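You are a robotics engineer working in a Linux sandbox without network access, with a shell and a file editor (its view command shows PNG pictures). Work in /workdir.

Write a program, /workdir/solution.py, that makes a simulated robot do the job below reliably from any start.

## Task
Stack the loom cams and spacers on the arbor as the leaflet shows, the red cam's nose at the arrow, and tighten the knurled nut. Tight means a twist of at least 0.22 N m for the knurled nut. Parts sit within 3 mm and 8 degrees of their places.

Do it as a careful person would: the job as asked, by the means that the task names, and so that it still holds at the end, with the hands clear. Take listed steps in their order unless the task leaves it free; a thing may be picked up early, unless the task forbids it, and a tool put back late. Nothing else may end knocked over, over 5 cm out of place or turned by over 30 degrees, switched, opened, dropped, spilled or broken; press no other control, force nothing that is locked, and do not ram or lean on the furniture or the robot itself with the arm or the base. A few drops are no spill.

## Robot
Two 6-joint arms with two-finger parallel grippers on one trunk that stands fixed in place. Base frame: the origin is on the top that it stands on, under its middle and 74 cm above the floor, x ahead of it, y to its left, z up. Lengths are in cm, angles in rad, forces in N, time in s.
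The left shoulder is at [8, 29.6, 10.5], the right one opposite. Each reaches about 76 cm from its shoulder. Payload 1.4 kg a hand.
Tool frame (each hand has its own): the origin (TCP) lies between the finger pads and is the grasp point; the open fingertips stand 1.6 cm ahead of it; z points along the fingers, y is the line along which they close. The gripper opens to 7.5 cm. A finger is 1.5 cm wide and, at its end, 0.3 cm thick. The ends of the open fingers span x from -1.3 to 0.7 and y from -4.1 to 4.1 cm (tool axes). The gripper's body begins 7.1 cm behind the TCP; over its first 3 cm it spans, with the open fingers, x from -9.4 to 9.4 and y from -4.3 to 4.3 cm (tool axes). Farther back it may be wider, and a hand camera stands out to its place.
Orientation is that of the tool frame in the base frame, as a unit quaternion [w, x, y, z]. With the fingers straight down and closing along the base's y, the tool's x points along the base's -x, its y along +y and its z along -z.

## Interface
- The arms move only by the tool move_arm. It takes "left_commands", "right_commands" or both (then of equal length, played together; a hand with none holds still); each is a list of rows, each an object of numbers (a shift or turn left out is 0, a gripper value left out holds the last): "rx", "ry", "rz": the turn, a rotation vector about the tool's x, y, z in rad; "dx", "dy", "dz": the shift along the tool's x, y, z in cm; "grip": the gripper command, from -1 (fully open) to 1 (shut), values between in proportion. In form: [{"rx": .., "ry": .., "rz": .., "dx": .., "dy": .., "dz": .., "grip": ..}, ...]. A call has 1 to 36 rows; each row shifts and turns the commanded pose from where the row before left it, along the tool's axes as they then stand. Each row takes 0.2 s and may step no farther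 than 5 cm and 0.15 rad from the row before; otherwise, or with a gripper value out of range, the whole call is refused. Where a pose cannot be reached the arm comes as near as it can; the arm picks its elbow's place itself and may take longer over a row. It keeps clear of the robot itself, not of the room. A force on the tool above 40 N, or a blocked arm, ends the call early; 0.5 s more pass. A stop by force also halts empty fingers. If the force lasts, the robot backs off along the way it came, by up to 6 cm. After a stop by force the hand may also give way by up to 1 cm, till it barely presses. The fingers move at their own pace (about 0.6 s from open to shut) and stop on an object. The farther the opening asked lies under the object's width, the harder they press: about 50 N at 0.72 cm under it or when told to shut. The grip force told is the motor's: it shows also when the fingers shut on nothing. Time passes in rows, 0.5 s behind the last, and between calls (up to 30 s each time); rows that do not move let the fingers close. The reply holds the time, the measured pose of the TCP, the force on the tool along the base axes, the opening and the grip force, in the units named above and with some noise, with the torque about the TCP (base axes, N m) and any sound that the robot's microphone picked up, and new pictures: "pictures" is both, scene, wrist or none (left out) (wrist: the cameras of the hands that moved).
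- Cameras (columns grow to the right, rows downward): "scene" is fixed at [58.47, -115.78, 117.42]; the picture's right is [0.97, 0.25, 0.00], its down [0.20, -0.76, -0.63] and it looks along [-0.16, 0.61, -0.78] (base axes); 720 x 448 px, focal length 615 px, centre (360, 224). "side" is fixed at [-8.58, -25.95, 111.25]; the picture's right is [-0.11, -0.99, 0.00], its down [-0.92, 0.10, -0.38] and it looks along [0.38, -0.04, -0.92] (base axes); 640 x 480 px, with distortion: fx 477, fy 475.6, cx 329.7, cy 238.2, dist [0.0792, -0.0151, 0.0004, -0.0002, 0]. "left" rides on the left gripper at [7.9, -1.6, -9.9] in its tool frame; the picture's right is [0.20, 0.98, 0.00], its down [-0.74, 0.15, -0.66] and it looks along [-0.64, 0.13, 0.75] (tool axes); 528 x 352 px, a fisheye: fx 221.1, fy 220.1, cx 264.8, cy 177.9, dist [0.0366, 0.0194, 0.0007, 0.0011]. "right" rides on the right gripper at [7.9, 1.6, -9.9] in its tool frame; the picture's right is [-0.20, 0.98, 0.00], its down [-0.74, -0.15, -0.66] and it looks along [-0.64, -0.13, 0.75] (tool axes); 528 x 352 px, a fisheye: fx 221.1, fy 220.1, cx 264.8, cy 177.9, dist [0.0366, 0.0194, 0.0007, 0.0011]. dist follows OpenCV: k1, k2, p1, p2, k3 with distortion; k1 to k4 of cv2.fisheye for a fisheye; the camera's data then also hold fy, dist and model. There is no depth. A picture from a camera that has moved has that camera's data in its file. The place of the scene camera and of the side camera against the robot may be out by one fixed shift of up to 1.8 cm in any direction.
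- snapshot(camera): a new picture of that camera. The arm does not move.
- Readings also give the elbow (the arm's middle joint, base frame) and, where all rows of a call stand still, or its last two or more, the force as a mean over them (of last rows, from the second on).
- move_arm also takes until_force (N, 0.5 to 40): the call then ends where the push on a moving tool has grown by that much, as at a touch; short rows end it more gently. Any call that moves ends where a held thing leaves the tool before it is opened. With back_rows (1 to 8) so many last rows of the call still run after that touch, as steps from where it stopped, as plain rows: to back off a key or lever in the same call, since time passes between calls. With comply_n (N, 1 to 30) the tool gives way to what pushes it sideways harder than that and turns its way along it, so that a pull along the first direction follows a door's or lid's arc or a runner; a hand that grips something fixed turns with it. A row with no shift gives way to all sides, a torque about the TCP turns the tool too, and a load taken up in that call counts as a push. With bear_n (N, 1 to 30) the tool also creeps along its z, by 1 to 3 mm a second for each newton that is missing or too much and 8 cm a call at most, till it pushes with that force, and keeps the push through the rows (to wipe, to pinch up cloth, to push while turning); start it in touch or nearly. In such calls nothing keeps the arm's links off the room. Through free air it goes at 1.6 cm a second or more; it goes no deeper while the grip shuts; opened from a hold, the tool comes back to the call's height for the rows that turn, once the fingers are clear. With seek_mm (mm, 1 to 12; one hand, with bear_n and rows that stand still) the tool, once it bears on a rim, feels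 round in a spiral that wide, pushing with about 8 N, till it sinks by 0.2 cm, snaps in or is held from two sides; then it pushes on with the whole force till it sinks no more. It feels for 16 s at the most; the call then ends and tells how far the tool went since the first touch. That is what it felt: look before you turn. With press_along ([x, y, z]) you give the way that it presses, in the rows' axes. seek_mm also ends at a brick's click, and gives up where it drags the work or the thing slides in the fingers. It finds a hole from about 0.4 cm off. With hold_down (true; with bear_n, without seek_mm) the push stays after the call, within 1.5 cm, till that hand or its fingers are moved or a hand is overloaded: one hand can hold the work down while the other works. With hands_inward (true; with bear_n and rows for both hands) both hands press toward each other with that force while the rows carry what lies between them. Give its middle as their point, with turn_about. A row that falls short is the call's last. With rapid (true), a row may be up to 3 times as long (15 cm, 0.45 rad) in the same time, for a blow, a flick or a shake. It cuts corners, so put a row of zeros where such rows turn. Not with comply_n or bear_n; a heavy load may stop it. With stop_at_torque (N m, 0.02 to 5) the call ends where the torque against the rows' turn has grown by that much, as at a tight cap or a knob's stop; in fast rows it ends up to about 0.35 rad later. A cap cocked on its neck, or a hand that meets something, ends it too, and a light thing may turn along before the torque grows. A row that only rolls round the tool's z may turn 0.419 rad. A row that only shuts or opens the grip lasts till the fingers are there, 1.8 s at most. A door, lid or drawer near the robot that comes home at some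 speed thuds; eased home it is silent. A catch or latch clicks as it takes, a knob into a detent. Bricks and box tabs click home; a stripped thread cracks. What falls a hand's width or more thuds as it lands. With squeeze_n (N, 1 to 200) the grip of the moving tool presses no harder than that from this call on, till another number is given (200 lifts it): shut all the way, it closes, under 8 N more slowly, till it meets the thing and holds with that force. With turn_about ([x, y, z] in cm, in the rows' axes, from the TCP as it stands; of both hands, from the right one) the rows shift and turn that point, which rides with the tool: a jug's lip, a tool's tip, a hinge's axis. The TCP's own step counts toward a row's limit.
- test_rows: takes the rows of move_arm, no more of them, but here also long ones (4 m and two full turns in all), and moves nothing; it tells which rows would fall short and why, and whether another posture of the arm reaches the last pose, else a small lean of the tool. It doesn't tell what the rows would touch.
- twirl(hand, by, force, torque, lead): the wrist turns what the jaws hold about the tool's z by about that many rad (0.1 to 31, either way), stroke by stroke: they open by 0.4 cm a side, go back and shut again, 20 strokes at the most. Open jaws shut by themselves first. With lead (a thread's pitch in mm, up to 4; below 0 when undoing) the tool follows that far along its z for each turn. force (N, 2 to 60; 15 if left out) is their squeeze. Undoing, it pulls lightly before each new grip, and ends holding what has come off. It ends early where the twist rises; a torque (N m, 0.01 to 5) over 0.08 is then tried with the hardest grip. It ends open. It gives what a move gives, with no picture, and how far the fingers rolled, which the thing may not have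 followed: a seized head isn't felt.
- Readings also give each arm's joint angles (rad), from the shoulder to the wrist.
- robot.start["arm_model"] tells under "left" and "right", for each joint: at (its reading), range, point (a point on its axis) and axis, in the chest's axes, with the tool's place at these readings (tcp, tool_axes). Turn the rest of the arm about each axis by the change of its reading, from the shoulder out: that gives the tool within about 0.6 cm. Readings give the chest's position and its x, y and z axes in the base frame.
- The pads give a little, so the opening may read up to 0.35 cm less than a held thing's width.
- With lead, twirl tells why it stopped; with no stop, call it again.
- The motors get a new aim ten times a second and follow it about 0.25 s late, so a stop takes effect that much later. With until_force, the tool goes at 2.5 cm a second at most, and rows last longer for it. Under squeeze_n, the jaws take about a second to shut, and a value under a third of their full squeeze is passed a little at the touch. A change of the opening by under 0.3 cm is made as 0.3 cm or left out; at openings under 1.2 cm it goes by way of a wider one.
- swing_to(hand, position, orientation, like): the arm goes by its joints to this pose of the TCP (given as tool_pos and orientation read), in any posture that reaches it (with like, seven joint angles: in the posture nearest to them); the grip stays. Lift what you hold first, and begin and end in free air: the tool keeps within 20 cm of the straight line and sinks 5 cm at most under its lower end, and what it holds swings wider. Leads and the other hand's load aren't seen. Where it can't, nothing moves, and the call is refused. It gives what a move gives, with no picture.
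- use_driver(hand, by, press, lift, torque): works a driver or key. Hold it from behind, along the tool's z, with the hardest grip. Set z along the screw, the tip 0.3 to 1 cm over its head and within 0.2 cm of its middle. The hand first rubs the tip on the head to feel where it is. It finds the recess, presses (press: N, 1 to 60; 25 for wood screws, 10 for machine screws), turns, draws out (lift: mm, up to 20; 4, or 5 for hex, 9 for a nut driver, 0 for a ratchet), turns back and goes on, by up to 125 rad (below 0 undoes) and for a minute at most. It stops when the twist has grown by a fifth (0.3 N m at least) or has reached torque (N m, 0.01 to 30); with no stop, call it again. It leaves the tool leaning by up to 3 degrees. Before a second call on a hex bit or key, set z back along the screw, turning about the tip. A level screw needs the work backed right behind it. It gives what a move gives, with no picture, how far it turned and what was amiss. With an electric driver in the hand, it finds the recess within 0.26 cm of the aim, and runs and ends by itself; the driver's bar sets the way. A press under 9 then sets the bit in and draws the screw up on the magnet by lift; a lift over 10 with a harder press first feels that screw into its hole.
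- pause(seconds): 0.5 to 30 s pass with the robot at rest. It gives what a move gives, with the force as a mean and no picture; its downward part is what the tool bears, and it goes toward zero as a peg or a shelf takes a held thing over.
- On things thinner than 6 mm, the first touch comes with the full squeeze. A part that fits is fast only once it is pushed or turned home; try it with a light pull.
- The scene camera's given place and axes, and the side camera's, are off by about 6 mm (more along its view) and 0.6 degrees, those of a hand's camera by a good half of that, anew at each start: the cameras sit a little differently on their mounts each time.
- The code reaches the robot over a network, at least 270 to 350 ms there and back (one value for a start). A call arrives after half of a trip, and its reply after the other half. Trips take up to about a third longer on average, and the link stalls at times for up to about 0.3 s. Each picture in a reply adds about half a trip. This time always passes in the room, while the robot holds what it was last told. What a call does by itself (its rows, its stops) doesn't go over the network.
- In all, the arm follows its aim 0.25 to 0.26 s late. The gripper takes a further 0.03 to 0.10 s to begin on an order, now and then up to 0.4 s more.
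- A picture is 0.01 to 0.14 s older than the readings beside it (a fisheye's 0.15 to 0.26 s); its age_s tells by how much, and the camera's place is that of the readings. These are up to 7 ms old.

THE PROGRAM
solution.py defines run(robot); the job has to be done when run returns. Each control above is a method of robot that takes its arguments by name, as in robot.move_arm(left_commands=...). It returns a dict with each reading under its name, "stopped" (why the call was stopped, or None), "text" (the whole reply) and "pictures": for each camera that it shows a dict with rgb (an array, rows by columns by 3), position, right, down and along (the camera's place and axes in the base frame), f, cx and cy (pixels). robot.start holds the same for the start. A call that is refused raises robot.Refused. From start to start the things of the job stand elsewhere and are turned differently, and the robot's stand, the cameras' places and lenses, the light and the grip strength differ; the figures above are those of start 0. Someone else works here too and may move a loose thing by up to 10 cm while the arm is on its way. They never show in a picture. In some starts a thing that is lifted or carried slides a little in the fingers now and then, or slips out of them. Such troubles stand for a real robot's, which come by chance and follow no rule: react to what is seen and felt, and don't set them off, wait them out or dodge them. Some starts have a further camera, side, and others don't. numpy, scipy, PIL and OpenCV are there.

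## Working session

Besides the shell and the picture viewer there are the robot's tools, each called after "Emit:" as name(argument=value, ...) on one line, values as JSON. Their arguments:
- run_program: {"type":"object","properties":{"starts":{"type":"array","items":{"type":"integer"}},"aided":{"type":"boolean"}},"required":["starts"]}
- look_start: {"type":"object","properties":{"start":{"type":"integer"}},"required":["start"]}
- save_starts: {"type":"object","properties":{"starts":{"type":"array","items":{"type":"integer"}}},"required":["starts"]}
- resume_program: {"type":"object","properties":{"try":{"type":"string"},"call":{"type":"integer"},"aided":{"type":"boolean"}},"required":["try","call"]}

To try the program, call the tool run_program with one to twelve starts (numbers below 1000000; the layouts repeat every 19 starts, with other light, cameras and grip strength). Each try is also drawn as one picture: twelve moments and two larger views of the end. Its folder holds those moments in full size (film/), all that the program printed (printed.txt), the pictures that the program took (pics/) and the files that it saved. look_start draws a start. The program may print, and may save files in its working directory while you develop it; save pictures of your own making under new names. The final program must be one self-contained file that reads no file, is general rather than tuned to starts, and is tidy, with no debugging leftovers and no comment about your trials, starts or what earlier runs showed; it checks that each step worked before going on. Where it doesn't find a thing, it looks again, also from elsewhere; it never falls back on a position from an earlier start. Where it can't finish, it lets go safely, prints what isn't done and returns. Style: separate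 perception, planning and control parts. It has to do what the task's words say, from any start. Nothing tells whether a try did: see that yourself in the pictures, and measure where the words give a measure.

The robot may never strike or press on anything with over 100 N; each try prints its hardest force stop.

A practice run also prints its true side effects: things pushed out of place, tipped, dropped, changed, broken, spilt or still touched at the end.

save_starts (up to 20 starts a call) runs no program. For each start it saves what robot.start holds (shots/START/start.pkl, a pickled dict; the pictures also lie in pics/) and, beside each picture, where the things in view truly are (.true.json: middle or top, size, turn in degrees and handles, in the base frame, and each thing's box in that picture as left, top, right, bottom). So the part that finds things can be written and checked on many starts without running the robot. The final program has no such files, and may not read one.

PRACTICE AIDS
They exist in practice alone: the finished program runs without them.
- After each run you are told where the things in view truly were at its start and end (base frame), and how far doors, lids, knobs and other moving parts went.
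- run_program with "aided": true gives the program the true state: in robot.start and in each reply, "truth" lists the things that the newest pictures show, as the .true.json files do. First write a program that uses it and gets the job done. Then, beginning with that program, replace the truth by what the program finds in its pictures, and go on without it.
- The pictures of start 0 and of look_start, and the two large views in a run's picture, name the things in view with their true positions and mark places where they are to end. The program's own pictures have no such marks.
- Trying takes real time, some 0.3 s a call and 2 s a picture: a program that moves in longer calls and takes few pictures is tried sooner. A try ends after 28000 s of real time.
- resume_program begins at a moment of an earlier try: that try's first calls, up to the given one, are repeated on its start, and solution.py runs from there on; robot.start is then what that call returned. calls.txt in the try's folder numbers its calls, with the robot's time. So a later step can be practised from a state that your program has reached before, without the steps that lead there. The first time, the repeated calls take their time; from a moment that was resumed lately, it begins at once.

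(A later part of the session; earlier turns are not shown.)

```bash
cd /workdir; cat dev/src/c_kin.py dev/src/d_plan.py
```

```text
# ======================================================================================================================
# PLANNING
# ======================================================================================================================

class Kinematics:
    """Closed-form model of one arm.

    Its six angles are: the arm's bearing, the upper arm's lean, the bend of the elbow, the bend of the wrist, the
    wrist's side lean and the tool's roll.  They differ from the joint readings only by sign and offset.
    """
    JOINTS = [0, 1, 3, 4, 5, 6]

    def __init__(self, start, hand):
        model, chest = start["arm_model"][hand], np.array(start["chest position"])
        points, axes = np.array(model["point"])[self.JOINTS] + chest, np.array(model["axis"])[self.JOINTS]
        tool = make_pose(Rotation.from_matrix(np.array(model["tool_axes"]).T).as_matrix(), model["tcp"] + chest)
        wrist = points[5] + axes[5] * ((points[4] - points[5]) @ axes[5])
        self.side = 1 if hand == "left" else -1
        self.base = np.r_[points[0, :2], points[1, 2]]
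        self.shoulder_offset = length(points[1] - self.base)
        self.links = length(np.diff([points[1], points[2], points[3], wrist], axis=0))
        self.wrist_in_tool = transform(inverse(tool), wrist)
        reference = self.angles(tool)
        self.signs = np.sign((self.jacobian(reference)[3:].T * axes).sum(1))
        self.offsets = reference - self.signs * np.array(model["at"])[self.JOINTS]
        self.limits = np.sort(self.offsets + self.signs * np.array(model["range"])[self.JOINTS].T, axis=0)

    def from_readings(self, readings):
        return self.offsets + self.signs * np.array(readings)[self.JOINTS]

    def skeleton(self, angles):
        """Shoulder, elbow, wrist bend and wrist centre, and the tool's pose."""
        angles = np.asarray(angles, float)
        out, leans = bearing(angles[..., :1]), np.cumsum(angles[..., 1:4], -1)[..., None]
        links = self.links[:, None] * (np.sin(leans) * out + np.cos(leans) * (0, 0, 1))
        points = self.base + np.cumsum(np.concatenate([self.shoulder_offset * out, links], -2), -2)
        rotation = turn(2, angles[..., 0]) @ turn(1, leans[..., 2, 0]) @ turn(0, angles[..., 4]) @ turn(2, angles[..., 5])
        return points, make_pose(rotation, points[..., 3, :] - rotation @ self.wrist_in_tool)

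    def tool(self, angles):
        return self.skeleton(angles)[1]

    def angles(self, tool):
        """The elbow-up angles for tool poses; NaN where the arm is too short."""
        wrist = tool[..., :3, :3] @ self.wrist_in_tool + tool[..., :3, 3] - self.base
        azimuth = np.arctan2(wrist[..., 1], wrist[..., 0])
        local = turn(2, -azimuth) @ tool[..., :3, :3]
        lean = np.arctan2(local[..., 0, 2], local[..., 2, 2]) % (2 * np.pi)
        upper, fore, hand = self.links
        out = length(wrist[..., :2]) - self.shoulder_offset - hand * np.sin(lean)
        up = wrist[..., 2] - hand * np.cos(lean)
        with np.errstate(invalid="ignore"):
            elbow = np.arccos((out ** 2 + up ** 2 - upper ** 2 - fore ** 2) / (2 * upper * fore))
        shoulder = np.arctan2(out, up) - np.arctan2(fore * np.sin(elbow), upper + fore * np.cos(elbow))
        return np.stack([azimuth, shoulder, elbow, lean - shoulder - elbow, -np.arcsin(local[..., 1, 2]),
                         np.arctan2(local[..., 1, 0], local[..., 1, 1])], -1)

    def jacobian(self, angles):
        """The tool's twist (rows) for a change of each angle (columns)."""
        angles = np.asarray(angles, float)[..., None, :]
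        return np.swapaxes(twist_between(self.tool(angles), self.tool(angles + 1e-4 * np.eye(6))), -1, -2) / 1e-4

    def leeway(self, angles):
        """How far the nearest joint is from its end; negative out of reach."""
        room = np.minimum(angles - self.limits[0], self.limits[1] - angles)
        room[..., 2] = np.minimum(room[..., 2], (angles[..., 2] - 0.12) / 2)
        return np.nan_to_num(room, nan=-1.0).min(-1)


class ArmModel:
    """One arm as it really stands, for given readings of its angles: its calibration and the room that it takes."""
    FINGER = np.array([(0.35, 1.3, 0.3), (-0.3, 1.2, 0.3), (0.3, 0.3, 0.45), (-0.9, 0.2, 0.45), (0.2, -1.4, 0.7),
                       (-0.8, -1.4, 0.7), (-1.8, -1.5, 0.7), (0.1, -3.6, 1.1), (-1.5, -3.6, 1.1), (-3.0, -3.7, 1.1),
                       (-0.3, -6.2, 1.6), (-3, -6.4, 1.6), (-5.6, -7.2, 1.6), (-8, -7.2, 1.6)])
    PALM = np.array([(x, y, -8.6, 1.6) for x in (-7.9, -4.6, -1.3) for y in (-3, 0, 3)]
                    + [(-4.5, 0, -12, 3.2), (-4.5, 0, -16, 3.6)])
    CAMERA = np.array([(8.5, -1.7, -10.6, 1.8), (5.5, -1.3, -11.7, 0.9), (3, -0.9, -12.5, 0.9), (0.5, -0.5, -13.3, 0.9)])
    MIDDLE = np.array([0, 0.3, 1.5, 1.3, 0, 0])

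    def __init__(self, start, hand):
        self.hand, self.nominal = hand, Kinematics(start, hand)
        self.mount = inverse(read_pose(start, hand)) @ View.told_pose(start["pictures"][hand])
        self.errors = np.zeros((4, 6))  # each joint's lasting offset, passing offset and gain, and the tool's twist
        self.foot = Solid(prism(arc(5.4, centre=self.nominal.base[:2], pieces=16), 7))

    def true_angles(self, angles, errors):
        return angles + errors[..., 0, :] + errors[..., 1, :] + errors[..., 2, :] * (angles - self.MIDDLE)

    def tool(self, angles, errors=None):
        errors = self.errors if errors is None else errors
        return self.nominal.tool(self.true_angles(angles, errors)) @ displaced(np.eye(4), errors[..., 3, :])

    def angles(self, tool):
        lasting, passing, gain, twist = self.errors
        true = self.nominal.angles(tool @ inverse(displaced(np.eye(4), twist)))
        return self.MIDDLE + (true - lasting - passing - self.MIDDLE) / (1 + gain)

    def hand_spheres(self, opening):
        x, z, radius = self.FINGER.T
        fingers = [np.c_[x, side * (opening / 2 + 0.9 * radius), z, radius] for side in (1, -1)]
        return np.vstack(fingers + [self.PALM, self.CAMERA * (1, self.nominal.side, 1, 1)])

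    def joints(self, angles):
        """Shoulder, elbow, wrist bend, wrist centre, and the motor that stands out from the wrist."""
        points = self.nominal.skeleton(self.true_angles(angles, self.errors))[0]
        outward = np.cross(points[..., 3, :] - points[..., 2, :], bearing(angles[..., 0] + np.pi / 2))
        return np.concatenate([points, points[..., 3:, :] + 0.62 * outward[..., None, :]], -2)

    def solids(self, angles, opening):
        """The arm as an obstacle for the other one, and as the cameras see it."""
        shoulder, elbow, bend, wrist, motor = self.joints(angles)
        finger = np.array([(-0.6, 0, 1.3), (0.7, 0, 1.6), (0.7, 0.3, 1.6), (-0.6, 0.3, 1.3), (-5.6, 0, -6), (1.3, 0, -6),
                           (1.3, 2, -5.6), (-5.6, 2, -6)]) + (0, opening / 2, 0)
        hand = [finger, finger * (1, -1, 1), prism(rectangle(-9.6, 0.6, -5.5, 5.5, -10.2), 3.9),
                rod((-4.4, 0, -11), (-4.4, 0, -17), 3.4), rod((-1, 0, -13.6), (8.2, -1.7 * self.nominal.side, -10.6), 1.6)]
        links = [rod(shoulder, elbow, 4.3), rod(elbow, bend, 5.5), rod(bend, motor, 4.2)]
        return [self.foot] + [Solid(corners) for corners in links + [transform(self.tool(angles), part) for part in hand]]

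    def clearance(self, angles, spheres, obstacles):
        """For rows of angles: how near (up to 5 cm) the arm and the spheres on its tool come to obstacles or to it."""
        joints = self.joints(angles)
        shoulder, elbow = joints[:, :1], joints[:, 1:2]
        on_tool = transform(self.tool(angles), spheres[:, :3])
        along = np.clip(((on_tool - shoulder) * (elbow - shoulder)).sum(-1) / self.nominal.links[0] ** 2, 0, 1)
        own = np.minimum(length(on_tool - shoulder - along[..., None] * (elbow - shoulder)) - 4.5, self.foot.distance(on_tool))
        nearest = np.minimum((own - spheres[:, 3]).min(1), 5)
        on_arm = [joints[:, i] + share * (joints[:, i + 1] - joints[:, i]) for i in (0, 1) for share in (0.4, 0.6, 0.8, 1)]
        centres = np.concatenate([on_tool, np.stack(on_arm + [joints[:, 4]], 1)], 1)
        radii = np.r_[spheres[:, 3], [4.5] * 8, 3.8]
        low, high = (centres - radii[:, None]).min(1) - 5, (centres + radii[:, None]).max(1) + 5
        for solid in obstacles:
            near = ((low < solid.high) & (high > solid.low)).all(1)
            nearest[near] = np.minimum(nearest[near], (solid.distance(centres[near]) - radii).min(1))
        return nearest


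class Calibration:
    """A Kalman filter for the plate's place and the errors of both arms, fed by the hands' pictures of the plate."""
    ARM_SPREADS = np.array([np.array([1.0, 1.5, 1.5, 2.3, 1.8, 1.8]) * DEG, [0.2 * DEG] * 6, [0.012] * 6,
                            [0.3, 0.3, 0.3, 0.01, 0.01, 0.01]])

    def __init__(self, world, models):
        self.world, self.models, self.last_angles = world, models, {}
        self.covariance = doubts(1.5, 1.5, 1.5 * DEG, *np.tile(self.ARM_SPREADS.ravel(), 2))

    @staticmethod
    def states(model):
        return 3 + 24 * HANDS.index(model.hand) + np.arange(24)

    def forget(self, model, angles):
        """The passing offsets fade as the arm moves."""
        way = length((angles - self.last_angles.get(model.hand, angles)) * JOINT_SWEEP)
        kept, passing = 0.8 * np.exp(-way / 15), self.states(model)[6:12]
        self.last_angles[model.hand] = angles
        model.errors[1] *= kept
        self.covariance[passing] *= kept
        self.covariance[:, passing] *= kept
        self.covariance[passing, passing] += (1 - kept ** 2) * self.ARM_SPREADS[1] ** 2

    def slopes(self, model, angles):
        """How the plate would seem to move, as a twist in its own axes, for a change of each state."""
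        plate, nudged = self.world.plate, model.errors + 1e-4 * np.eye(24).reshape(24, 4, 6)
        seeming = inverse(plate) @ model.tool(angles) @ inverse(model.tool(angles, nudged)) @ plate
        slopes = np.zeros((6, len(self.covariance)))
        slopes[[0, 1, 5], [0, 1, 2]] = 1
        slopes[:, self.states(model)] = twist_between(np.eye(4), seeming).T / 1e-4
        return slopes

    def update(self, model, angles, view):
        """Learns from a picture taken at these angles; tells whether it showed the plate."""
        world, slopes = self.world, self.slopes(model, angles)
        if length(view.eye - world.plate[:3, 3]) > 55:
            return False
        doubt = slopes @ self.covariance @ slopes.T
        spread = np.sqrt(doubt[0, 0] + doubt[1, 1])
        fit = fit_outline(view.behind(world.arbor(0.25)[2:]), PLATE_OUTLINE, world.plate, doubt,
                          (0.3 + 1.5 * min(spread, 0.7)) * view.pixels_per_cm(world.plate[:3, 3]))
        if fit.in_sight > 0.2 and fit.support < 0.75:
            fit = find_plate(view) or fit
        if fit.in_sight < 0.2 or fit.support < 0.5:
            return False
        view = view.behind(World(fit.pose, stack=world.stack).arbor(0.25)[2:])
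        fit = fit_outline(view, PLATE_OUTLINE + ARBOR_OUTLINE, world.plate, doubt, 4, fit.pose)
        if fit.support < 0.7:
            return False
        gain = self.covariance @ slopes.T @ np.linalg.inv(doubt)
        change = gain @ twist_between(np.eye(4), inverse(world.plate) @ fit.pose)
        self.covariance -= gain @ (doubt - fit.covariance) @ gain.T
        world.move(world.plate @ flat_pose(*change[:3]) @ inverse(world.plate))
        for each in self.models:
            each.errors += change[self.states(each)].reshape(4, 6)
        self.last = fit
        return True


def part_solid(kind, pose, inset=0.0):
    return Solid(transform(pose, prism(rim(kind, inset, inset)[::2], kind.height - 2 * inset)))


@dataclass
class World:
    """What is known of the bench."""
    plate: np.ndarray = None
    leaflet: np.ndarray = None
    parts: list = field(default_factory=list)
    stack: list = field(default_factory=list)

    TABLE = Solid(prism(rectangle(-150, 150, -150, 150, -50), 50))
    MAST = [Solid(prism(arc(5.3, centre=(0.5, 0), pieces=16), 4.6)), Solid(prism(arc(3.9, centre=(0.3, 0), pieces=12), 10)),
            Solid(rod((0.5, 0, 10), (-15.5, 0, 55), 2.6)), Solid(rod((-15.5, 0, 55), (-15.5, 0, 90), 2.6))]

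    def move(self, correction):
        self.plate = correction @ self.plate
        self.leaflet = None if self.leaflet is None else correction @ self.leaflet
        for part in self.parts:
            part.pose = correction @ part.pose

    def note(self, found, view):
        """Takes in the parts that a view showed, and forgets those that a hand's camera should have shown."""
        def in_plain_sight(part):
            ray = view.eye - part.pose[:3, 3]
            return (view.on_hand and length(ray) < min(CLOSE_RANGE, 1.7 * ray[2])
                    and view.sees(transform(part.pose, arc(1.5, part.kind.height, pieces=6))).all())

        self.parts = [part for part in self.parts if not in_plain_sight(part)]
        for new in found:
            rivals = [old for old in self.parts if old.overlaps(new) or old.kind is new.kind and gap(old.pose, new.pose) < 3.2]
            if all(new.trust > old.trust for old in rivals):
                self.parts = [old for old in self.parts if old not in rivals] + [new]

    def likeliest(self, kind, near=None):
        """The part of this kind to go for; with near, only one that was clearly seen there from close by."""
        parts = [part for part in self.parts if part.kind is kind]
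        if near is not None:
            parts = [part for part in parts if part.seen_closely and part.certainty > 0.35 and gap(part.pose, near) < 5]
        return max(parts, key=lambda part: min(part.certainty, 0.5) - gap(part.pose, self.plate) / 500, default=None)

    def leaflet_solid(self):
        """The leaflet, or all the room in which it may stand as long as it is not found."""
        width, depth = LEAFLET_HALF
        ridge = rectangle(-width, width, LEAFLET_HEIGHT * np.tan(LEAFLET_LEAN) - depth, depth, LEAFLET_HEIGHT)
        wedge = np.vstack([rectangle(-width, width, -depth, depth), ridge])
        places = [self.leaflet] if self.leaflet is not None else [self.plate @ flat_pose(x, 26) for x in (-16, 16)]
        return Solid(np.vstack([transform(place, wedge) for place in places]))

    def obstacles(self, without=None):
        """All that stands on the table, with the wall and the room over the benches to either side."""
        if self.plate is None:
            return list(self.MAST)
        x, y = PLATE_HALF
        boxes = (prism(rectangle(-x, x, -y, y), PLATE_TOP + 0.2), prism(rectangle(-150, 150, 44, 60), 40),
                 prism(rectangle(-150, -70, -34, 48), 27), prism(rectangle(70, 150, -34, 48), 27))
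        loose = [part_solid(part.kind, part.pose) for part in self.parts if part is not without and part.certainty > 0.35]
        return self.MAST + [Solid(transform(self.plate, box)) for box in boxes] + [self.leaflet_solid()] + self.arbor() + loose

    def arbor(self, inset=0.0):
        """Flange, hub, shank, stud and what is stacked on them, each made smaller all round by the inset."""
        if self.plate is None:
            return []
        half = SHANK_HALF - inset
        pieces = (prism(arc(2.7, PLATE_TOP, pieces=12), 0.6), prism(arc(1.7, 2, pieces=12), HUB_TOP - 2),
                  prism(rectangle(-half, half, -half, half, HUB_TOP), SHANK_TOP - HUB_TOP - 2 * inset),
                  prism(arc(0.5 - inset, SHANK_TOP - 1, pieces=8), STUD_TOP - SHANK_TOP + 1 - 2 * inset))
        return ([Solid(transform(self.plate, corners)) for corners in pieces]
                + [part_solid(kind, self.place(step), inset / 2) for step, kind in enumerate(self.stack)])

    def place(self, step, z=None):
        """The pose of a step's part on the arbor: seated, or with its underside at the given height."""
        seat = HUB_TOP + sum(kind.height for kind, _ in STEPS[:step])
        return self.plate @ flat_pose(0, 0, STEPS[step][1], seat if z is None else z)

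    def resting_height(self, point):
        """The height of what a part would lie on there; NaN off the bench, under the leaflet and at the arbor."""
        x, y, _ = transform(inverse(self.plate), point)
        under_leaflet = self.leaflet is not None and (abs(transform(inverse(self.leaflet), point)[:2]) < LEAFLET_HALF).all()
        if abs(x) > 62 or not -33 < y < 45 or under_leaflet or np.hypot(x, y) < 3.5:
            return np.nan
        return PLATE_TOP if abs(x) < PLATE_HALF[0] and abs(y) < PLATE_HALF[1] else 0.0


LEEWAY = 0.045  # what a joint keeps in hand for its play
JOINT_SWEEP = np.array([40, 35, 30, 22, 18, 12])  # about how far the hand moves for a rad of each joint


def hand_down(yaw, pitch):
    """Fingers down with the camera behind the bearing yaw, then pitched: above zero the camera rises."""
    return turn(2, yaw) @ np.diag([-1.0, 1, -1]) @ turn(1, pitch)


def leaned(model, poses, tool_in_pose, most):
    """Angles for the tool at poses @ tool_in_pose, and by how much each pose has to lean for the wrist to get there."""
    leans = np.linspace(0, most, 9)
    sideways = np.cross(poses[..., :3, 3] - model.nominal.base, (0, 0, 1))
    turns = np.multiply.outer(leans, sideways / length(sideways)[..., None])
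    angles = model.angles(displaced(poses, np.concatenate([0 * turns, turns], -1)) @ tool_in_pose)
    leeway = model.nominal.leeway(angles)
    best = np.minimum(leeway, LEEWAY).argmax(0)
    return np.take_along_axis(angles, best[None, ..., None], 0)[0], leans[best]


def part_spheres(kind, in_tool):
    """Spheres round a held part, in the tool's frame."""
    radius = kind.height / 2 + 0.1
    centres = rim(kind, kind.height / 2, radius - 0.1)[::4]
    return np.c_[transform(in_tool, centres), np.full(len(centres), radius)]


def plan_path(model, start, goal, spheres, obstacles, rng, margin=2.0):
    """Corners of a path in joint space that keeps the margin, save near ends that are closer than that themselves."""
    end_rooms = model.clearance(np.array([start, goal]), spheres, obstacles)
    if not end_rooms[1] > 0:
        raise Trouble(f"there is no room for the {model.hand} arm where it should go")

    def clear(angles):
        needed = [room - 0.15 + 0.15 * length((angles - end) * JOINT_SWEEP) for room, end in zip(end_rooms, (start, goal))]
        return model.clearance(angles, spheres, obstacles) > np.minimum(np.minimum(*needed), margin)

    def joined(a, b):
        return clear(np.linspace(a, b, 2 + int(length((b - a) * JOINT_SWEEP) / 1.0))).all()

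    if joined(start, goal):
        return np.array([start, goal])
    exits = model.angles(np.array([shifted(model.tool(end), step) for end in (start, goal)
                                   for step in rng.normal(0, 3, (25, 3)) + (0, 0, 4)]))
    for scatter in (0.25, 0.45, 0.8):
        share = rng.uniform(-0.1, 1.1, (600, 1)).clip(0, 1)
        nodes = start + share * (goal - start) + scatter * rng.normal(0, (0.7, 1, 1, 1, 0.3, 1), (600, 6))
        nodes = np.vstack([exits, nodes])
        nodes = nodes[model.nominal.leeway(nodes) > LEEWAY]
        nodes = np.vstack([start, goal, nodes[clear(nodes)][:130]])
        costs, tested = length((nodes[:, None] - nodes) * JOINT_SWEEP) + 6, set()
        for _ in range(500):
            before, route = dijkstra(costs, indices=1, return_predecessors=True)[1], [0]
            if before[0] < 0:
                break
            while route[-1] != 1:
                route.append(before[route[-1]])
            for a, b in zip(route, route[1:]):
                if (a, b) not in tested and not joined(nodes[a], nodes[b]):
                    costs[a, b] = costs[b, a] = np.inf
                    break
                tested.add((a, b))
            else:
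                return nodes[route]
    raise Trouble(f"there is no free way for the {model.hand} arm")


def plan_look(model, now, target, distance, spheres, obstacles, rng):
    """A cost and angles at which a hand's camera has a free, steep view of the target; None if there are none."""
    count = 1500
    rotations = hand_down(rng.uniform(-np.pi, np.pi, count), rng.uniform(-50, 25, count) * DEG)
    aside, stretch = rng.uniform(12, 26, count) * DEG, rng.uniform(1, 1.5, count)
    sight = np.c_[-np.sin(aside), np.full(count, 0.1 * model.nominal.side), np.cos(aside)]
    in_tool = model.mount[:3, 3] + sight * (distance * stretch)[:, None]
    tools = make_pose(rotations, target - np.einsum("nij,nj->ni", rotations, in_tool))
    angles, eyes = model.angles(tools), (tools @ model.mount)[:, :3, 3]
    slant = np.arccos((eyes - target)[:, 2] / length(eyes - target))
    costs = 4 * slant ** 2 + 2 * (stretch - 1) + length((angles - now) * JOINT_SWEEP) / 60
    usable = np.flatnonzero(model.nominal.leeway(angles) > 2 * LEEWAY)
    usable = usable[model.clearance(angles[usable], spheres, obstacles) > 2.5]
    spots = target + arc(2.0, pieces=6)
    for i in usable[np.argsort(costs[usable])]:
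        if not any(solid.hides(eyes[i], spots, 0).any() for solid in obstacles if solid.distance(spots).min() > 0):
            return costs[i], angles[i]
    return None


def drawn_in(model, azimuths):
    """Angles at which the hand stands near the arm's foot, well above the table."""
    positions = model.nominal.base * (1, 1, 0) + 25 * bearing(azimuths) + (0, 0, 22)
    return model.nominal.angles(make_pose(hand_down(azimuths, -25 * DEG), positions))


def plan_rest(model, now, spheres, obstacles, plate):
    """Angles at which an arm stands drawn in and turned away from the plate."""
    azimuths = np.arange(-100, 101, 10) * DEG
    angles = drawn_in(model, azimuths)
    costs = abs(azimuths - now[0]) - np.minimum(gap(model.tool(angles), plate), 45) / 3
    return angles[(costs - 5 * model.clearance(angles, spheres, obstacles)).argmin()]


@dataclass
class Grasp:
    """A way to take a part: the arm, the tool's pose in the part's frame, and how far the fingers open."""
    model: ArmModel
    pose: np.ndarray
    opening: float


class GraspPlanner:
    """Chooses how to take a step's part so that it can go on the arbor, if need be by way of another spot."""
    PITCHES = np.array([0, 12, -12, 24, -24, -33, -42]) * DEG
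    READY = 4.5  # how far above a grasp the fingers begin their descent
    DETOUR = 4.0  # the cost of setting a part down and taking it anew

    def __init__(self, world, step, obstacles):
        """obstacles lists, for each arm's model, all that is in its way but the table and the part itself."""
        self.world, self.step, self.kind, self.obstacles = world, step, STEPS[step][0], obstacles
        yaws = np.add.outer((0, 180), (0, -16, 16)).ravel() if self.kind.is_cam else np.arange(0, 360, 15)
        self.yaws, self.pitches = (grid.ravel() for grid in np.meshgrid(yaws * DEG, self.PITCHES))
        rotations = hand_down(self.yaws, self.pitches)
        lowest = (rotations @ np.array([(0.7, 0, FINGERTIP), (-0.6, 0, FINGERTIP - 0.2)]).T)[:, 2].min(1)
        self.poses = make_pose(rotations, -(rotations @ (0.05, 0, 0.85)) * (1, 1, 0) + np.outer(0.15 - lowest, (0, 0, 1)))
        self.arbor_costs = {model: self.costs_at_arbor(model, self.poses) for model in obstacles}
        if not self.kind.is_cam:
            self.arbor_costs = {model: np.repeat(costs.reshape(-1, len(yaws)).min(1), len(yaws))
                                for model, costs in self.arbor_costs.items()}

    @staticmethod
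    def posture_costs(model, angles):
        """Fine work is hard near a joint's end and with the elbow nearly straight."""
        leeway = model.nominal.leeway(angles)
        costs = np.clip(1 - leeway / 0.25, 0, 1) ** 2 + (np.clip(60 * DEG - angles[:, 2], 0, 1) / (20 * DEG)) ** 2
        return np.where(leeway > LEEWAY - 0.01, costs, np.inf)

    def room(self, model, angles, opening, wanted):
        room = np.zeros(len(angles))
        room[wanted] = model.clearance(angles[wanted], model.hand_spheres(opening), self.obstacles[model])
        return room

    def costs_at_arbor(self, model, poses):
        """The cost of putting the part on the arbor with the tool at each of these poses in its frame."""
        world, pitches = self.world, np.arcsin(poses[:, 2, 0])
        costs = (pitches / np.where(pitches < 0, 12 * DEG, 20 * DEG)) ** 2
        if self.kind is NUT:
            costs[abs(pitches) > 5 * DEG] = np.inf
        for z in (STUD_TOP + 2, STUD_TOP + 0.4, SHANK_TOP):
            angles, leans = leaned(model, np.tile(world.place(self.step, z), (len(poses), 1, 1)), poses, lean_allowed(z))
            costs += (leans / lean_allowed(z)) ** 2 + self.posture_costs(model, angles) / 3
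        angles = model.angles(world.place(self.step) @ poses)
        costs += self.posture_costs(model, angles) / 3
        return costs + 0.7 * (self.room(model, angles, FULL_OPENING, np.isfinite(costs)) < 0.1)

    def costs_on_table(self, model, part_pose, wanted):
        """For each wanted grasp, the cost of using it on the part lying at this pose, and the opening to use."""
        tools, width = part_pose @ self.poses, 2 * self.kind.radius
        low, high = model.angles(tools), model.angles(raised(tools, self.READY))
        costs = (self.pitches / (22 * DEG)) ** 2 + self.posture_costs(model, low) + self.posture_costs(model, high) / 2
        wanted = wanted & np.isfinite(costs)
        rooms = [np.minimum(self.room(model, low, width + spare, wanted), self.room(model, high, width + spare, wanted) - 0.4)
                 for spare in (2.0, 1.0)]
        wide, narrow = (np.where(room > 0.15, 3 * np.clip(1 - room / 1.8, 0, 1) ** 2, np.inf) for room in rooms)
        return costs + np.minimum(wide, narrow + 0.8), width + np.where(wide < narrow + 0.8, 2.0, 1.0)

    def direct(self, part_pose):
        """The cost of the best grasp that takes the part from this pose to the arbor, and that grasp."""
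        options = []
        for model, at_arbor in self.arbor_costs.items():
            costs, openings = self.costs_on_table(model, part_pose, np.isfinite(at_arbor))
            i = (costs + at_arbor).argmin()
            options.append((costs[i] + at_arbor[i], Grasp(model, self.poses[i], openings[i])))
        return min(options, key=lambda option: option[0])

    def free_spots(self, rng, count):
        """Poses in which the part would lie free on the bench, not far from the arbor."""
        spots = self.world.plate @ make_pose(turn(2, rng.uniform(-np.pi, np.pi, 8 * count)),
                                             rng.uniform((-32, -26, 0), (32, 20, 0), (8 * count, 3)))
        outlines = transform(spots, rim(self.kind, 0.5))
        room = np.min([solid.distance(outlines).min(1) for solids in self.obstacles.values() for solid in solids], 0)
        return spots[room > 2.5][:count]

    def choose(self, part_pose, rng):
        """A grasp, and the pose in which to set the part down on the way (None: it goes straight to the arbor)."""
        least, grasp = self.direct(part_pose)
        by_way_of = None
        if least > self.DETOUR + 1:
            taking = {model: self.costs_on_table(model, part_pose, True) for model in self.obstacles}
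            for spot in self.free_spots(rng, 120):
                onward = self.DETOUR + self.direct(spot)[0] + gap(spot, part_pose) / 60
                for model, (costs, openings) in taking.items():
                    if onward + costs.min() < least:
                        costs = onward + costs + self.costs_on_table(model, spot, np.isfinite(costs))[0] / 2
                        i = costs.argmin()
                        if costs[i] < least:
                            least, grasp, by_way_of = costs[i], Grasp(model, self.poses[i], openings[i]), spot
        if not np.isfinite(least):
            raise Trouble(f"no hand can take the {self.kind.name} where it lies")
        self.cost = least
        return grasp, by_way_of


def lean_allowed(z):
    """How far a part may lean with its underside at this height on or over the arbor."""
    return np.interp(z, (SHANK_TOP, STUD_TOP + 0.4, STUD_TOP + 2), (2 * DEG, 10 * DEG, 22 * DEG))
```

```bash
cd /workdir; cat dev/src/e_ctl.py dev/src/f_job.py
```

```text
# ======================================================================================================================
# CONTROL
# ======================================================================================================================

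class Arm:
    """Drives one soft arm.

    Friction holds each joint anywhere within some play about its command.  The rows take up that play whenever a
    joint turns back, and what error is left is read and made good by further calls.
    """

    def __init__(self, robot, hand):
        self.robot, self.hand, self.model = robot, hand, ArmModel(robot.start, hand)
        self.play = np.array([0.006, 0.017, 0.013, 0.010, 0.012, 0.012])
        self.slack = np.zeros(6)  # where in its play each joint's command stands, from -1 to 1
        self.load = None  # the held Part, with its pose in the tool's frame
        self.rest = None  # the angles at which it is out of the way
        self.read(robot.start)
        self.aim = self.angles

    def read(self, reply):
        self.angles = self.model.nominal.from_readings(reply[f"{self.hand}_joint angles"])
        self.opening, self.squeeze = reply[f"{self.hand}_gripper_width"], reply[f"{self.hand}_gripper_force"]
        return reply

    @property
    def tool(self):
        return self.model.tool(self.angles)

    def spheres(self):
        held = [part_spheres(self.load.kind, self.load.pose)] if self.load else []
        return np.vstack([self.model.hand_spheres(self.opening)] + held)

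    def solids(self):
        return self.model.solids(self.angles, self.opening)

    def load_solids(self):
        return [part_solid(self.load.kind, self.tool @ self.load.pose)] if self.load else []

    def send(self, rows, **options):
        return self.read(self.robot.move_arm(**{f"{self.hand}_commands": rows}, **options))

    def rows(self, path):
        """The rows that lead from the aim through a path of angles, and the slack at their end."""
        slacks = [self.slack]
        for step in np.diff(np.vstack([self.aim, path]), axis=0):
            slacks.append(np.clip(slacks[-1] + step / 0.001, -1, 1))
        poses = self.model.nominal.tool(np.vstack([self.aim, path]) + self.play * slacks)
        steps = twist_between(np.eye(4), inverse(poses[:-1]) @ poses[1:])
        return [dict(zip(("dx", "dy", "dz", "rx", "ry", "rz"), map(float, step))) for step in steps], slacks[-1]

    def follow(self, path):
        """Plays a path of angles, one a row, and waits for the arm to come to rest."""
        path = np.vstack([path, path[-1]])
        for piece in np.array_split(path, -(-len(path) // 36)):
            rows, slack = self.rows(piece)
            reply = self.send(rows)
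            if reply["stopped"] or "out of reach" in reply["text"]:
                self.aim, self.slack = self.angles, np.zeros(6)
                raise Trouble(f"the {self.hand} arm stopped short: {reply['stopped'] or 'out of reach'}")
            self.aim, self.slack = piece[-1], slack

    def swing(self, corners, pace=2.6):
        """The path from the aim by way of corners in joint space, easing into and out of each leg."""
        legs = []
        for a, b in zip([self.aim, *corners], corners):
            count = 1 + int(max(length((b - a) * JOINT_SWEEP) / pace, abs(b - a).sum() / 0.09) + 1.5 * min(1, abs(b - a).max() / 0.1))
            ramp = np.minimum(np.minimum(np.arange(count), np.arange(count)[::-1]) + 1, 2.5).cumsum()
            legs.append(a + np.outer(ramp / ramp[-1], b - a))
        return np.vstack(legs)

    def line(self, tool, pace=0.6):
        """The path from the aim straight to a pose of the tool."""
        start = self.model.tool(self.aim)
        twist = twist_between(start, tool)
        count = 1 + int(max(length(twist[:3]) / pace, length(twist[3:]) / 0.06))
        return self.within_reach(self.model.angles(displaced(start, np.outer(np.arange(1, count + 1) / count, twist))))

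    def within_reach(self, angles):
        if np.isnan(angles).any() or self.model.nominal.leeway(angles).min() < -0.03:
            raise Trouble(f"the {self.hand} arm cannot reach where it should")
        low, high = self.model.nominal.limits
        return np.clip(angles, low + 0.03, high - 0.03)

    def reach(self, tool, tolerance=0.15, calls=4, pace=0.6):
        """Goes straight to a pose in free air, and corrects till the readings agree with it."""
        goal = self.within_reach(self.model.angles(tool))
        for _ in range(calls):
            miss = twist_between(self.tool, self.model.tool(goal))
            if length(miss[:3]) < tolerance and length(miss[3:]) < tolerance / 6:
                return
            self.aim, before, slack = self.angles, self.angles, self.slack
            self.follow(self.line(self.model.tool(goal), pace))
            self.learn_play(goal - before, self.angles - before, self.slack - slack)

    def push(self, tool, pace=0.3):
        """Goes straight towards a pose where something may be in the way; returns by how much it stays above it."""
        self.follow(self.line(tool, pace))
        return self.tool[2, 3] - self.model.tool(self.aim)[2, 3]

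    def learn_play(self, asked, made, slack_change):
        moved, turned_back = made * np.sign(asked) > 0.001, (abs(slack_change) > 1.5) & (abs(asked) < 0.08)
        self.play = np.clip(self.play + 0.15 * turned_back * np.sign(asked) * (asked - made), 0.002, 0.03)
        self.slack = self.slack * np.where(~moved & (abs(asked) > 0.002), 0.75, 1)

    def set_opening(self, opening):
        self.send([{"grip": float(np.clip(1 - 2 * opening / FULL_OPENING, -1, 1))}, {"dx": 0.0}])

    def holds(self, kind):
        return -0.45 < self.opening - 2 * kind.radius < 0.3 and self.squeeze > 8


class Cell:
    """The two arms, the cameras and what they have shown of the bench."""

    def __init__(self, robot):
        self.robot, self.world, self.rng = robot, World(), np.random.default_rng(0)
        self.arms = [Arm(robot, hand) for hand in HANDS]
        self.calibration = Calibration(self.world, [arm.model for arm in self.arms])
        self.fixed_poses = {name: View.told_pose(picture) for name, picture in robot.start["pictures"].items()
                            if name not in HANDS}

    def arm(self, hand):
        return self.arms[HANDS.index(hand)]

    def other(self, arm):
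        return self.arms[arm is self.arms[0]]

    def obstacles(self, arm):
        return [self.world.TABLE] + self.world.obstacles() + self.other(arm).solids()

    def travel(self, arm, goal):
        """Moves an arm round all obstacles, with the other one out of the way."""
        if goal is not arm.rest:
            self.park(self.other(arm))
        corners = plan_path(arm.model, arm.angles, goal, arm.spheres(), self.obstacles(arm), self.rng)
        arm.aim = arm.angles
        arm.follow(arm.swing(corners[1:]))

    def park(self, arm):
        if arm.rest is not None and abs(arm.angles - arm.rest).max() > 0.1:
            self.travel(arm, arm.rest)

    def view(self, camera, picture=None):
        picture = picture or self.robot.snapshot(camera=camera)["pictures"][camera]
        occluders = self.world.MAST + [solid for arm in self.arms for solid in arm.solids()]
        if camera not in HANDS:
            return View(picture, self.fixed_poses[camera], occluders, (25, 0))
        arm = self.arm(camera)
        return View(picture, arm.tool @ arm.model.mount, occluders, arm.tool[:3, 3])

    def look(self, arm):
        """A new view of a hand's camera, and whether it showed the plate and so served the calibration."""
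        self.calibration.forget(arm.model, arm.angles)
        view = self.view(arm.hand)
        if self.calibration.update(arm.model, arm.angles, view.behind(arm.load_solids())):
            return self.view(arm.hand, view.lens), True
        return view, False

    def look_at(self, target, distance, arms, roll=None):
        """Brings the best placed of these arms to where its camera has a good view of the target."""
        plans = []
        for arm in arms:
            other, now = self.other(arm), arm.angles if roll is None else np.r_[arm.angles[:5], roll]
            obstacles = [self.world.TABLE] + self.world.obstacles() + other.model.solids(other.rest, FULL_OPENING)
            plan = plan_look(arm.model, now, target, distance, arm.spheres(), obstacles, self.rng)
            if plan:
                plans.append((plan[0] + length(target - arm.model.nominal.base) / 10, plan[1], arm))
        if not plans:
            return None
        _, angles, arm = min(plans, key=lambda plan: plan[0])
        self.travel(arm, angles)
        return arm

    def note_parts(self, view):
        world = self.world
        view = view.behind(world.arbor()[2:] + ([world.leaflet_solid()] if world.leaflet is not None else []))
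        centre, half_size = (view.eye, CLOSE_RANGE - 4) if view.on_hand else (world.plate[:3, 3], 62)
        world.note(find_parts(view, centre, half_size, world.resting_height), view)

    def overview(self):
        """Looks at the whole bench with the fixed cameras, with both arms out of the way."""
        for arm in self.arms:
            self.park(arm)
        views = [self.view(camera) for camera in self.fixed_poses]
        for camera, view in zip(self.fixed_poses, views):
            fit = fit_outline(view, PLATE_OUTLINE, self.world.plate, doubts(1.5, 1.5, 1e-3, 1e-4, 1e-4, 0.03), 12)
            if fit.support > 0.5 and fit.in_sight > 0.3:
                view.pose = self.fixed_poses[camera] = shifted(view.pose, (self.world.plate - fit.pose)[:3, 3])
        self.note_leaflet(views)
        for view in views:
            self.note_parts(view)

    def note_leaflet(self, views):
        pose, match = max((find_leaflet(view, self.world.plate @ flat_pose(0, 31), (22, 10, 16 * DEG)) for view in views),
                          key=lambda found: found[1])
        if match > 0.5:
            self.world.leaflet = pose

    def find_bench(self):
        """Finds the plate and the leaflet; if the plate is hidden, it lifts the arms and looks from elsewhere."""
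        for azimuth in (None, 70 * DEG, 0, 35 * DEG, 100 * DEG):
            for arm in self.arms if azimuth is not None else ():
                arm.reach(arm.model.tool(leaned(arm.model, raised(arm.tool, max(22 - arm.tool[2, 3], 0)), np.eye(4), 40 * DEG)[0]), 0.5)
                self.travel(arm, drawn_in(arm.model, azimuth * arm.model.nominal.side))
            views = [self.view(camera, self.robot.start["pictures"][camera] if azimuth is None else None)
                     for camera in (*self.fixed_poses, *HANDS)]
            fits = [fit for fit in map(find_plate, views) if fit and fit.support > 0.55 and fit.in_sight > 0.25]
            if fits:
                pose = max(fits, key=lambda fit: fit.support * fit.in_sight ** 0.5).pose
                self.world.plate = flat_pose(*pose[:2, 3], yaw_of(pose))
                self.note_leaflet(views[:len(self.fixed_poses)])
                return
        raise Trouble("no camera shows the base plate")

    def prepare(self):
        """Finds the bench's fixtures, calibrates both arms on the plate and maps the loose parts."""
        for arm in self.arms:
            view = self.view(arm.hand, self.robot.start["pictures"][arm.hand])
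            view.occluders = []
            fit = fit_outline(view, FINGER_OUTLINE, arm.tool, doubts(0.3, 0.3, 0.3, 0.006, 0.006, 0.006), 12)
            if fit.support > 0.4:
                arm.model.mount = inverse(fit.pose) @ view.pose
        self.find_bench()
        world = self.world
        for arm in self.arms:
            arm.rest = plan_rest(arm.model, arm.angles, arm.spheres(), world.obstacles(), world.plate)
        for arm in sorted(self.arms, key=lambda arm: -length(world.plate[:3, 3] - arm.model.nominal.base)):
            for roll in (0, -2.5, 2.5, 0):
                if self.look_at(world.plate[:3, 3] + (*self.rng.normal(0, 3, 2), 4), 24, [arm], roll):
                    self.look(arm)
        self.overview()

    def find(self, kind):
        """A part of this kind that a hand's camera has just seen from close by."""
        world = self.world
        places = [world.plate[:3, 3]] + [transform(world.plate, (x, y, 0)) for x in (0, 18, -18, 36, -36, 52, -52)
                                         for y in (14, -4, -22)]
        for place in (None, None, *places):
            for _ in range(4):
                part = world.likeliest(kind)
                if part is None:
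                    break
                world.parts.remove(part)
                arm = self.look_at(part.pose[:3, 3] + (0, 0, 1), 17, self.arms)
                if arm:
                    self.note_parts(self.look(arm)[0])
                    seen = world.likeliest(kind, near=part.pose)
                    if seen:
                        return seen
            if place is None:
                self.overview()
            elif arm := self.look_at(place, 24, self.arms):
                self.note_parts(self.look(arm)[0])
        raise Trouble(f"no {kind.name} is to be found")


class Job:
    """Works through the leaflet's steps."""

    def __init__(self, robot):
        self.cell = Cell(robot)
        self.world = self.cell.world

    def sight(self, arm, part):
        """Measures anew a part that lies under the open hand."""
        view = self.cell.look(arm)[0].behind(self.world.arbor()[2:])
        guess = flat_pose(*part.pose[:2, 3], yaw_of(part.pose), self.world.resting_height(part.pose[:3, 3]))
        fit = fit_outline(view, OUTLINES[part.kind], guess, doubts(0.5, 0.5, 0.3, 0.015, 0.015, 0.1 if part.kind.is_cam else 1e-3),
                          0.6 * view.pixels_per_cm(guess[:3, 3]))
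        say("sight", part.kind.name, fit.support, fit.in_sight, twist_between(part.pose, fit.pose), fit.pose[2, 3], view=view, show=[(OUTLINES[part.kind], fit.pose)])
        if fit.support < 0.5:
            self.cell.note_parts(view)
            raise Trouble(f"the {part.kind.name} is not where it was seen")
        part.pose = flat_pose(*fit.pose[:2, 3], yaw_of(fit.pose), fit.pose[2, 3])

    def take(self, part, grasp):
        """Grips a part on the table, steering by the hand's camera, and lifts it."""
        arm, kind = self.cell.arm(grasp.model.hand), part.kind
        arm.set_opening(grasp.opening)
        self.cell.travel(arm, arm.model.angles(raised(part.pose @ grasp.pose, GraspPlanner.READY)))
        self.sight(arm, part)
        for height, tolerance in ((kind.height + 0.6, 0.3), (0, 0.2)):
            for _ in range(3):
                arm.reach(raised(part.pose @ grasp.pose, height), tolerance, 1 if height == 0 else 3)
                self.sight(arm, part)
                miss = twist_between(arm.tool, raised(part.pose @ grasp.pose, height))[:3]
                say("miss", height, miss)
                if length(miss) < 1.3 * tolerance:
                    break
        if length(miss) > 0.7:
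            raise Trouble(f"the {arm.hand} hand does not get round the {kind.name}")
        arm.set_opening(0)
        say("grip", arm.opening, arm.squeeze)
        if not arm.holds(kind):
            raise Trouble(f"the fingers closed to {arm.opening} cm, which does not fit the {kind.name}")
        in_tool = inverse(arm.tool) @ part.pose
        arm.load = Part(kind, shifted(in_tool, (0, -in_tool[1, 3], 0)))
        self.world.parts.remove(part)
        arm.reach(raised(arm.tool, GraspPlanner.READY), 0.6, 1)
        return arm

    def watch_load(self, arm):
        """Checks that the part is still in the fingers and measures how it sits there."""
        view, plate_seen = self.cell.look(arm)
        kind = arm.load.kind
        if not arm.holds(kind):
            raise Trouble(f"the {kind.name} has slipped out of the fingers")
        fit = fit_outline(view, OUTLINES[kind], arm.tool @ arm.load.pose, doubts(0.2, 0.2, 0.2, 0.02, 0.02, 0.1 if kind.is_cam else 1e-3), 7)
        say("load", fit.support, plate_seen, twist_between(np.eye(4), inverse(arm.tool @ arm.load.pose) @ fit.pose),
            twist_between(np.eye(4), inverse(self.world.plate) @ fit.pose), view=view, show=[(OUTLINES[kind], fit.pose), (PLATE_OUTLINE + ARBOR_OUTLINE, self.world.plate)])
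        if fit.support > 0.5:
            arm.load.pose = inverse(arm.tool) @ fit.pose
        return plate_seen

    def set_down(self, arm, spot):
        """Lays the held part on the table."""
        self.cell.travel(arm, arm.model.angles(raised(spot, GraspPlanner.READY) @ inverse(arm.load.pose)))
        self.watch_load(arm)
        arm.reach(raised(spot, 1) @ inverse(arm.load.pose), 0.3, 2)
        for depth in (0.1, 0.4, 0.7, 1.0):
            if arm.push(raised(spot, -depth) @ inverse(arm.load.pose)) > 0.3:
                break
        part = Part(arm.load.kind, spot, 1.0, True)
        arm.set_opening(2 * part.kind.radius + 2)
        arm.load = None
        self.world.parts.append(part)
        arm.follow(arm.line(raised(arm.tool, GraspPlanner.READY)))

    def on_arbor(self, arm, step, z, load):
        """The tool's pose that has the part's underside at this height on the arbor's axis."""
        kind, yaw = STEPS[step]
        place = self.world.place(step, z)
        if not kind.is_cam:
            place = flat_pose(*place[:2, 3], yaw_of(arm.tool @ load), z)
        return arm.model.tool(leaned(arm.model, place, inverse(load), lean_allowed(z))[0])

    def centre(self, arm, step, z, tolerance):
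        """Brings the held part on to the arbor's axis at this height, as the hand's camera sees both."""
        for _ in range(5):
            goal = self.on_arbor(arm, step, z, arm.load.pose)
            arm.reach(goal, 0.7 * tolerance, 2)
            plate_seen = self.watch_load(arm)
            miss = twist_between(arm.tool @ arm.load.pose, self.on_arbor(arm, step, z, arm.load.pose) @ arm.load.pose)
            say("centre", z, miss, "lean", tilt_of(arm.tool @ arm.load.pose) / DEG)
            if plate_seen and length(miss[:2]) < tolerance and abs(miss[2]) < 0.25:
                return
        if not plate_seen or length(miss[:2]) > 2 * tolerance:
            raise Trouble(f"the {arm.load.kind.name} does not come to rest over the arbor")

    def carry_to_arbor(self, arm, planner):
        step, load = planner.step, arm.load.pose
        self.watch_load(arm)
        spins = [0] if arm.load.kind.is_cam else np.arange(0, 2 * np.pi, 10 * DEG)
        spun = make_pose(turn(2, spins), (0, 0, 0)) @ inverse(load)
        best = spun[planner.costs_at_arbor(arm.model, spun).argmin()]
        self.cell.travel(arm, leaned(arm.model, self.world.place(step, STUD_TOP + 2), best, lean_allowed(STUD_TOP + 2))[0])
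        self.watch_load(arm)

    def thread(self, arm, step):
        """Slides the held cam or ring down the arbor, as far as the palm stays clear of the stud."""
        kind, seat = arm.load.kind, self.world.place(step)[2, 3]
        self.centre(arm, step, STUD_TOP + 0.45, 0.12)
        heights = np.arange(seat, SHANK_TOP, 0.2)
        angles = arm.model.angles(np.array([self.on_arbor(arm, step, z, arm.load.pose) for z in heights]))
        room = arm.model.clearance(angles, arm.model.hand_spheres(arm.opening)[-14:], self.world.arbor())
        lowest = heights[room < 0.3].max(initial=seat - 0.2) + 0.2
        say("lowest", lowest, seat)
        self.lower(arm, step, STUD_TOP - 0.8, 0.55)
        self.centre(arm, step, SHANK_TOP + 0.4, 0.12)
        self.lower(arm, step, max(SHANK_TOP - 1.2, seat - 0.2), 0.5, 2)
        for z in np.linspace(SHANK_TOP - 1.2, lowest, 2 + int((SHANK_TOP - 1.2 - lowest) / 3))[1:] if lowest < SHANK_TOP - 1.2 else ():
            self.lower(arm, step, z, 0.6, 1)
        self.watch_load(arm)

    def lower(self, arm, step, z, most_lag, shoves=0):
        """Lowers the held part along the arbor's axis; if it lags, it gets a few light shoves."""
        for shove in range(shoves + 1):
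            lag = arm.push(self.on_arbor(arm, step, z - 0.25 * shove, arm.load.pose)) - 0.25 * shove
            say("down", z, lag)
            if lag < most_lag:
                return
        raise Trouble(f"the {arm.load.kind.name} catches on the arbor")

    def rise(self, arm, height):
        """Lifts the tool straight up to this height, leaning it as the wrist needs."""
        tool = arm.tool
        for z in np.arange(height, tool[2, 3], -3.0)[::-1]:
            grip = flat_pose(*tool[:2, 3], 0, z - FINGERTIP)
            goal = leaned(arm.model, grip, inverse(grip) @ raised(tool, z - tool[2, 3]), 25 * DEG)[0]
            arm.follow(arm.line(arm.model.tool(goal), 1.0))

    def let_go(self, arm):
        """Opens the fingers and lifts them clear of the part and of the arbor."""
        arm.set_opening(max(arm.opening, 2 * arm.load.kind.radius) + 1.6 if arm.load else arm.opening + 1.0)
        arm.load = None
        over_arbor = gap(arm.tool, self.world.plate) < 3
        self.rise(arm, STUD_TOP + FINGERTIP + 1 if over_arbor else GraspPlanner.READY + FINGERTIP)

    def find_on_arbor(self, view, step):
        """The pose in which the view shows the step's part on the arbor, or None."""
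        kind, seat = STEPS[step][0], self.world.place(step)[2, 3]
        view = view.behind(self.world.arbor(0.25)[2:4])
        doubt = doubts(0.07, 0.07, 0.4, 0.02, 0.02, 0.08 if kind.is_cam else 1e-3)
        fit = fit_outline(view, OUTLINES[kind], self.world.place(step), doubt, 5)
        say("placed", fit.support, fit.in_sight, twist_between(self.world.place(step), fit.pose), view=view, show=[(OUTLINES[kind], fit.pose)])
        return fit.pose if fit.support > 0.6 else None

    def stack(self, step):
        """Puts a step's cam or ring on the arbor."""
        arm = self.fetch(step)
        self.thread(arm, step)
        self.let_go(arm)
        self.find_on_arbor(self.cell.look(arm)[0], step)
        self.world.stack.append(STEPS[step][0])

    def recover(self):
        for arm in self.cell.arms:
            if arm.load and arm.holds(arm.load.kind):
                raise Trouble("still holding")
            if arm.load:
                self.world.parts.append(Part(arm.load.kind, flat_pose(*arm.tool[:2, 3]), 0.3))
            self.let_go(arm)

    def fetch(self, step):
        """Takes up the step's part and brings it over the arbor; returns the arm that holds it."""
        cell, kind = self.cell, STEPS[step][0]
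        for _ in range(4):
            part = cell.find(kind)
            planner = GraspPlanner(self.world, step, {
                arm.model: self.world.obstacles(part) + cell.other(arm).model.solids(cell.other(arm).rest, FULL_OPENING)
                for arm in cell.arms})
            grasp, spot = planner.choose(part.pose, cell.rng)
            say("plan", kind.name, part.pose[:3, 3], grasp.model.hand, np.arcsin(grasp.pose[2, 0]) / DEG, planner.cost, None if spot is None else spot[:2, 3])
            arm = self.take(part, grasp)
            if spot is None:
                self.carry_to_arbor(arm, planner)
                return arm
            self.set_down(arm, spot)
        raise Trouble(f"the {kind.name} does not get to where it can be taken to the arbor")
```

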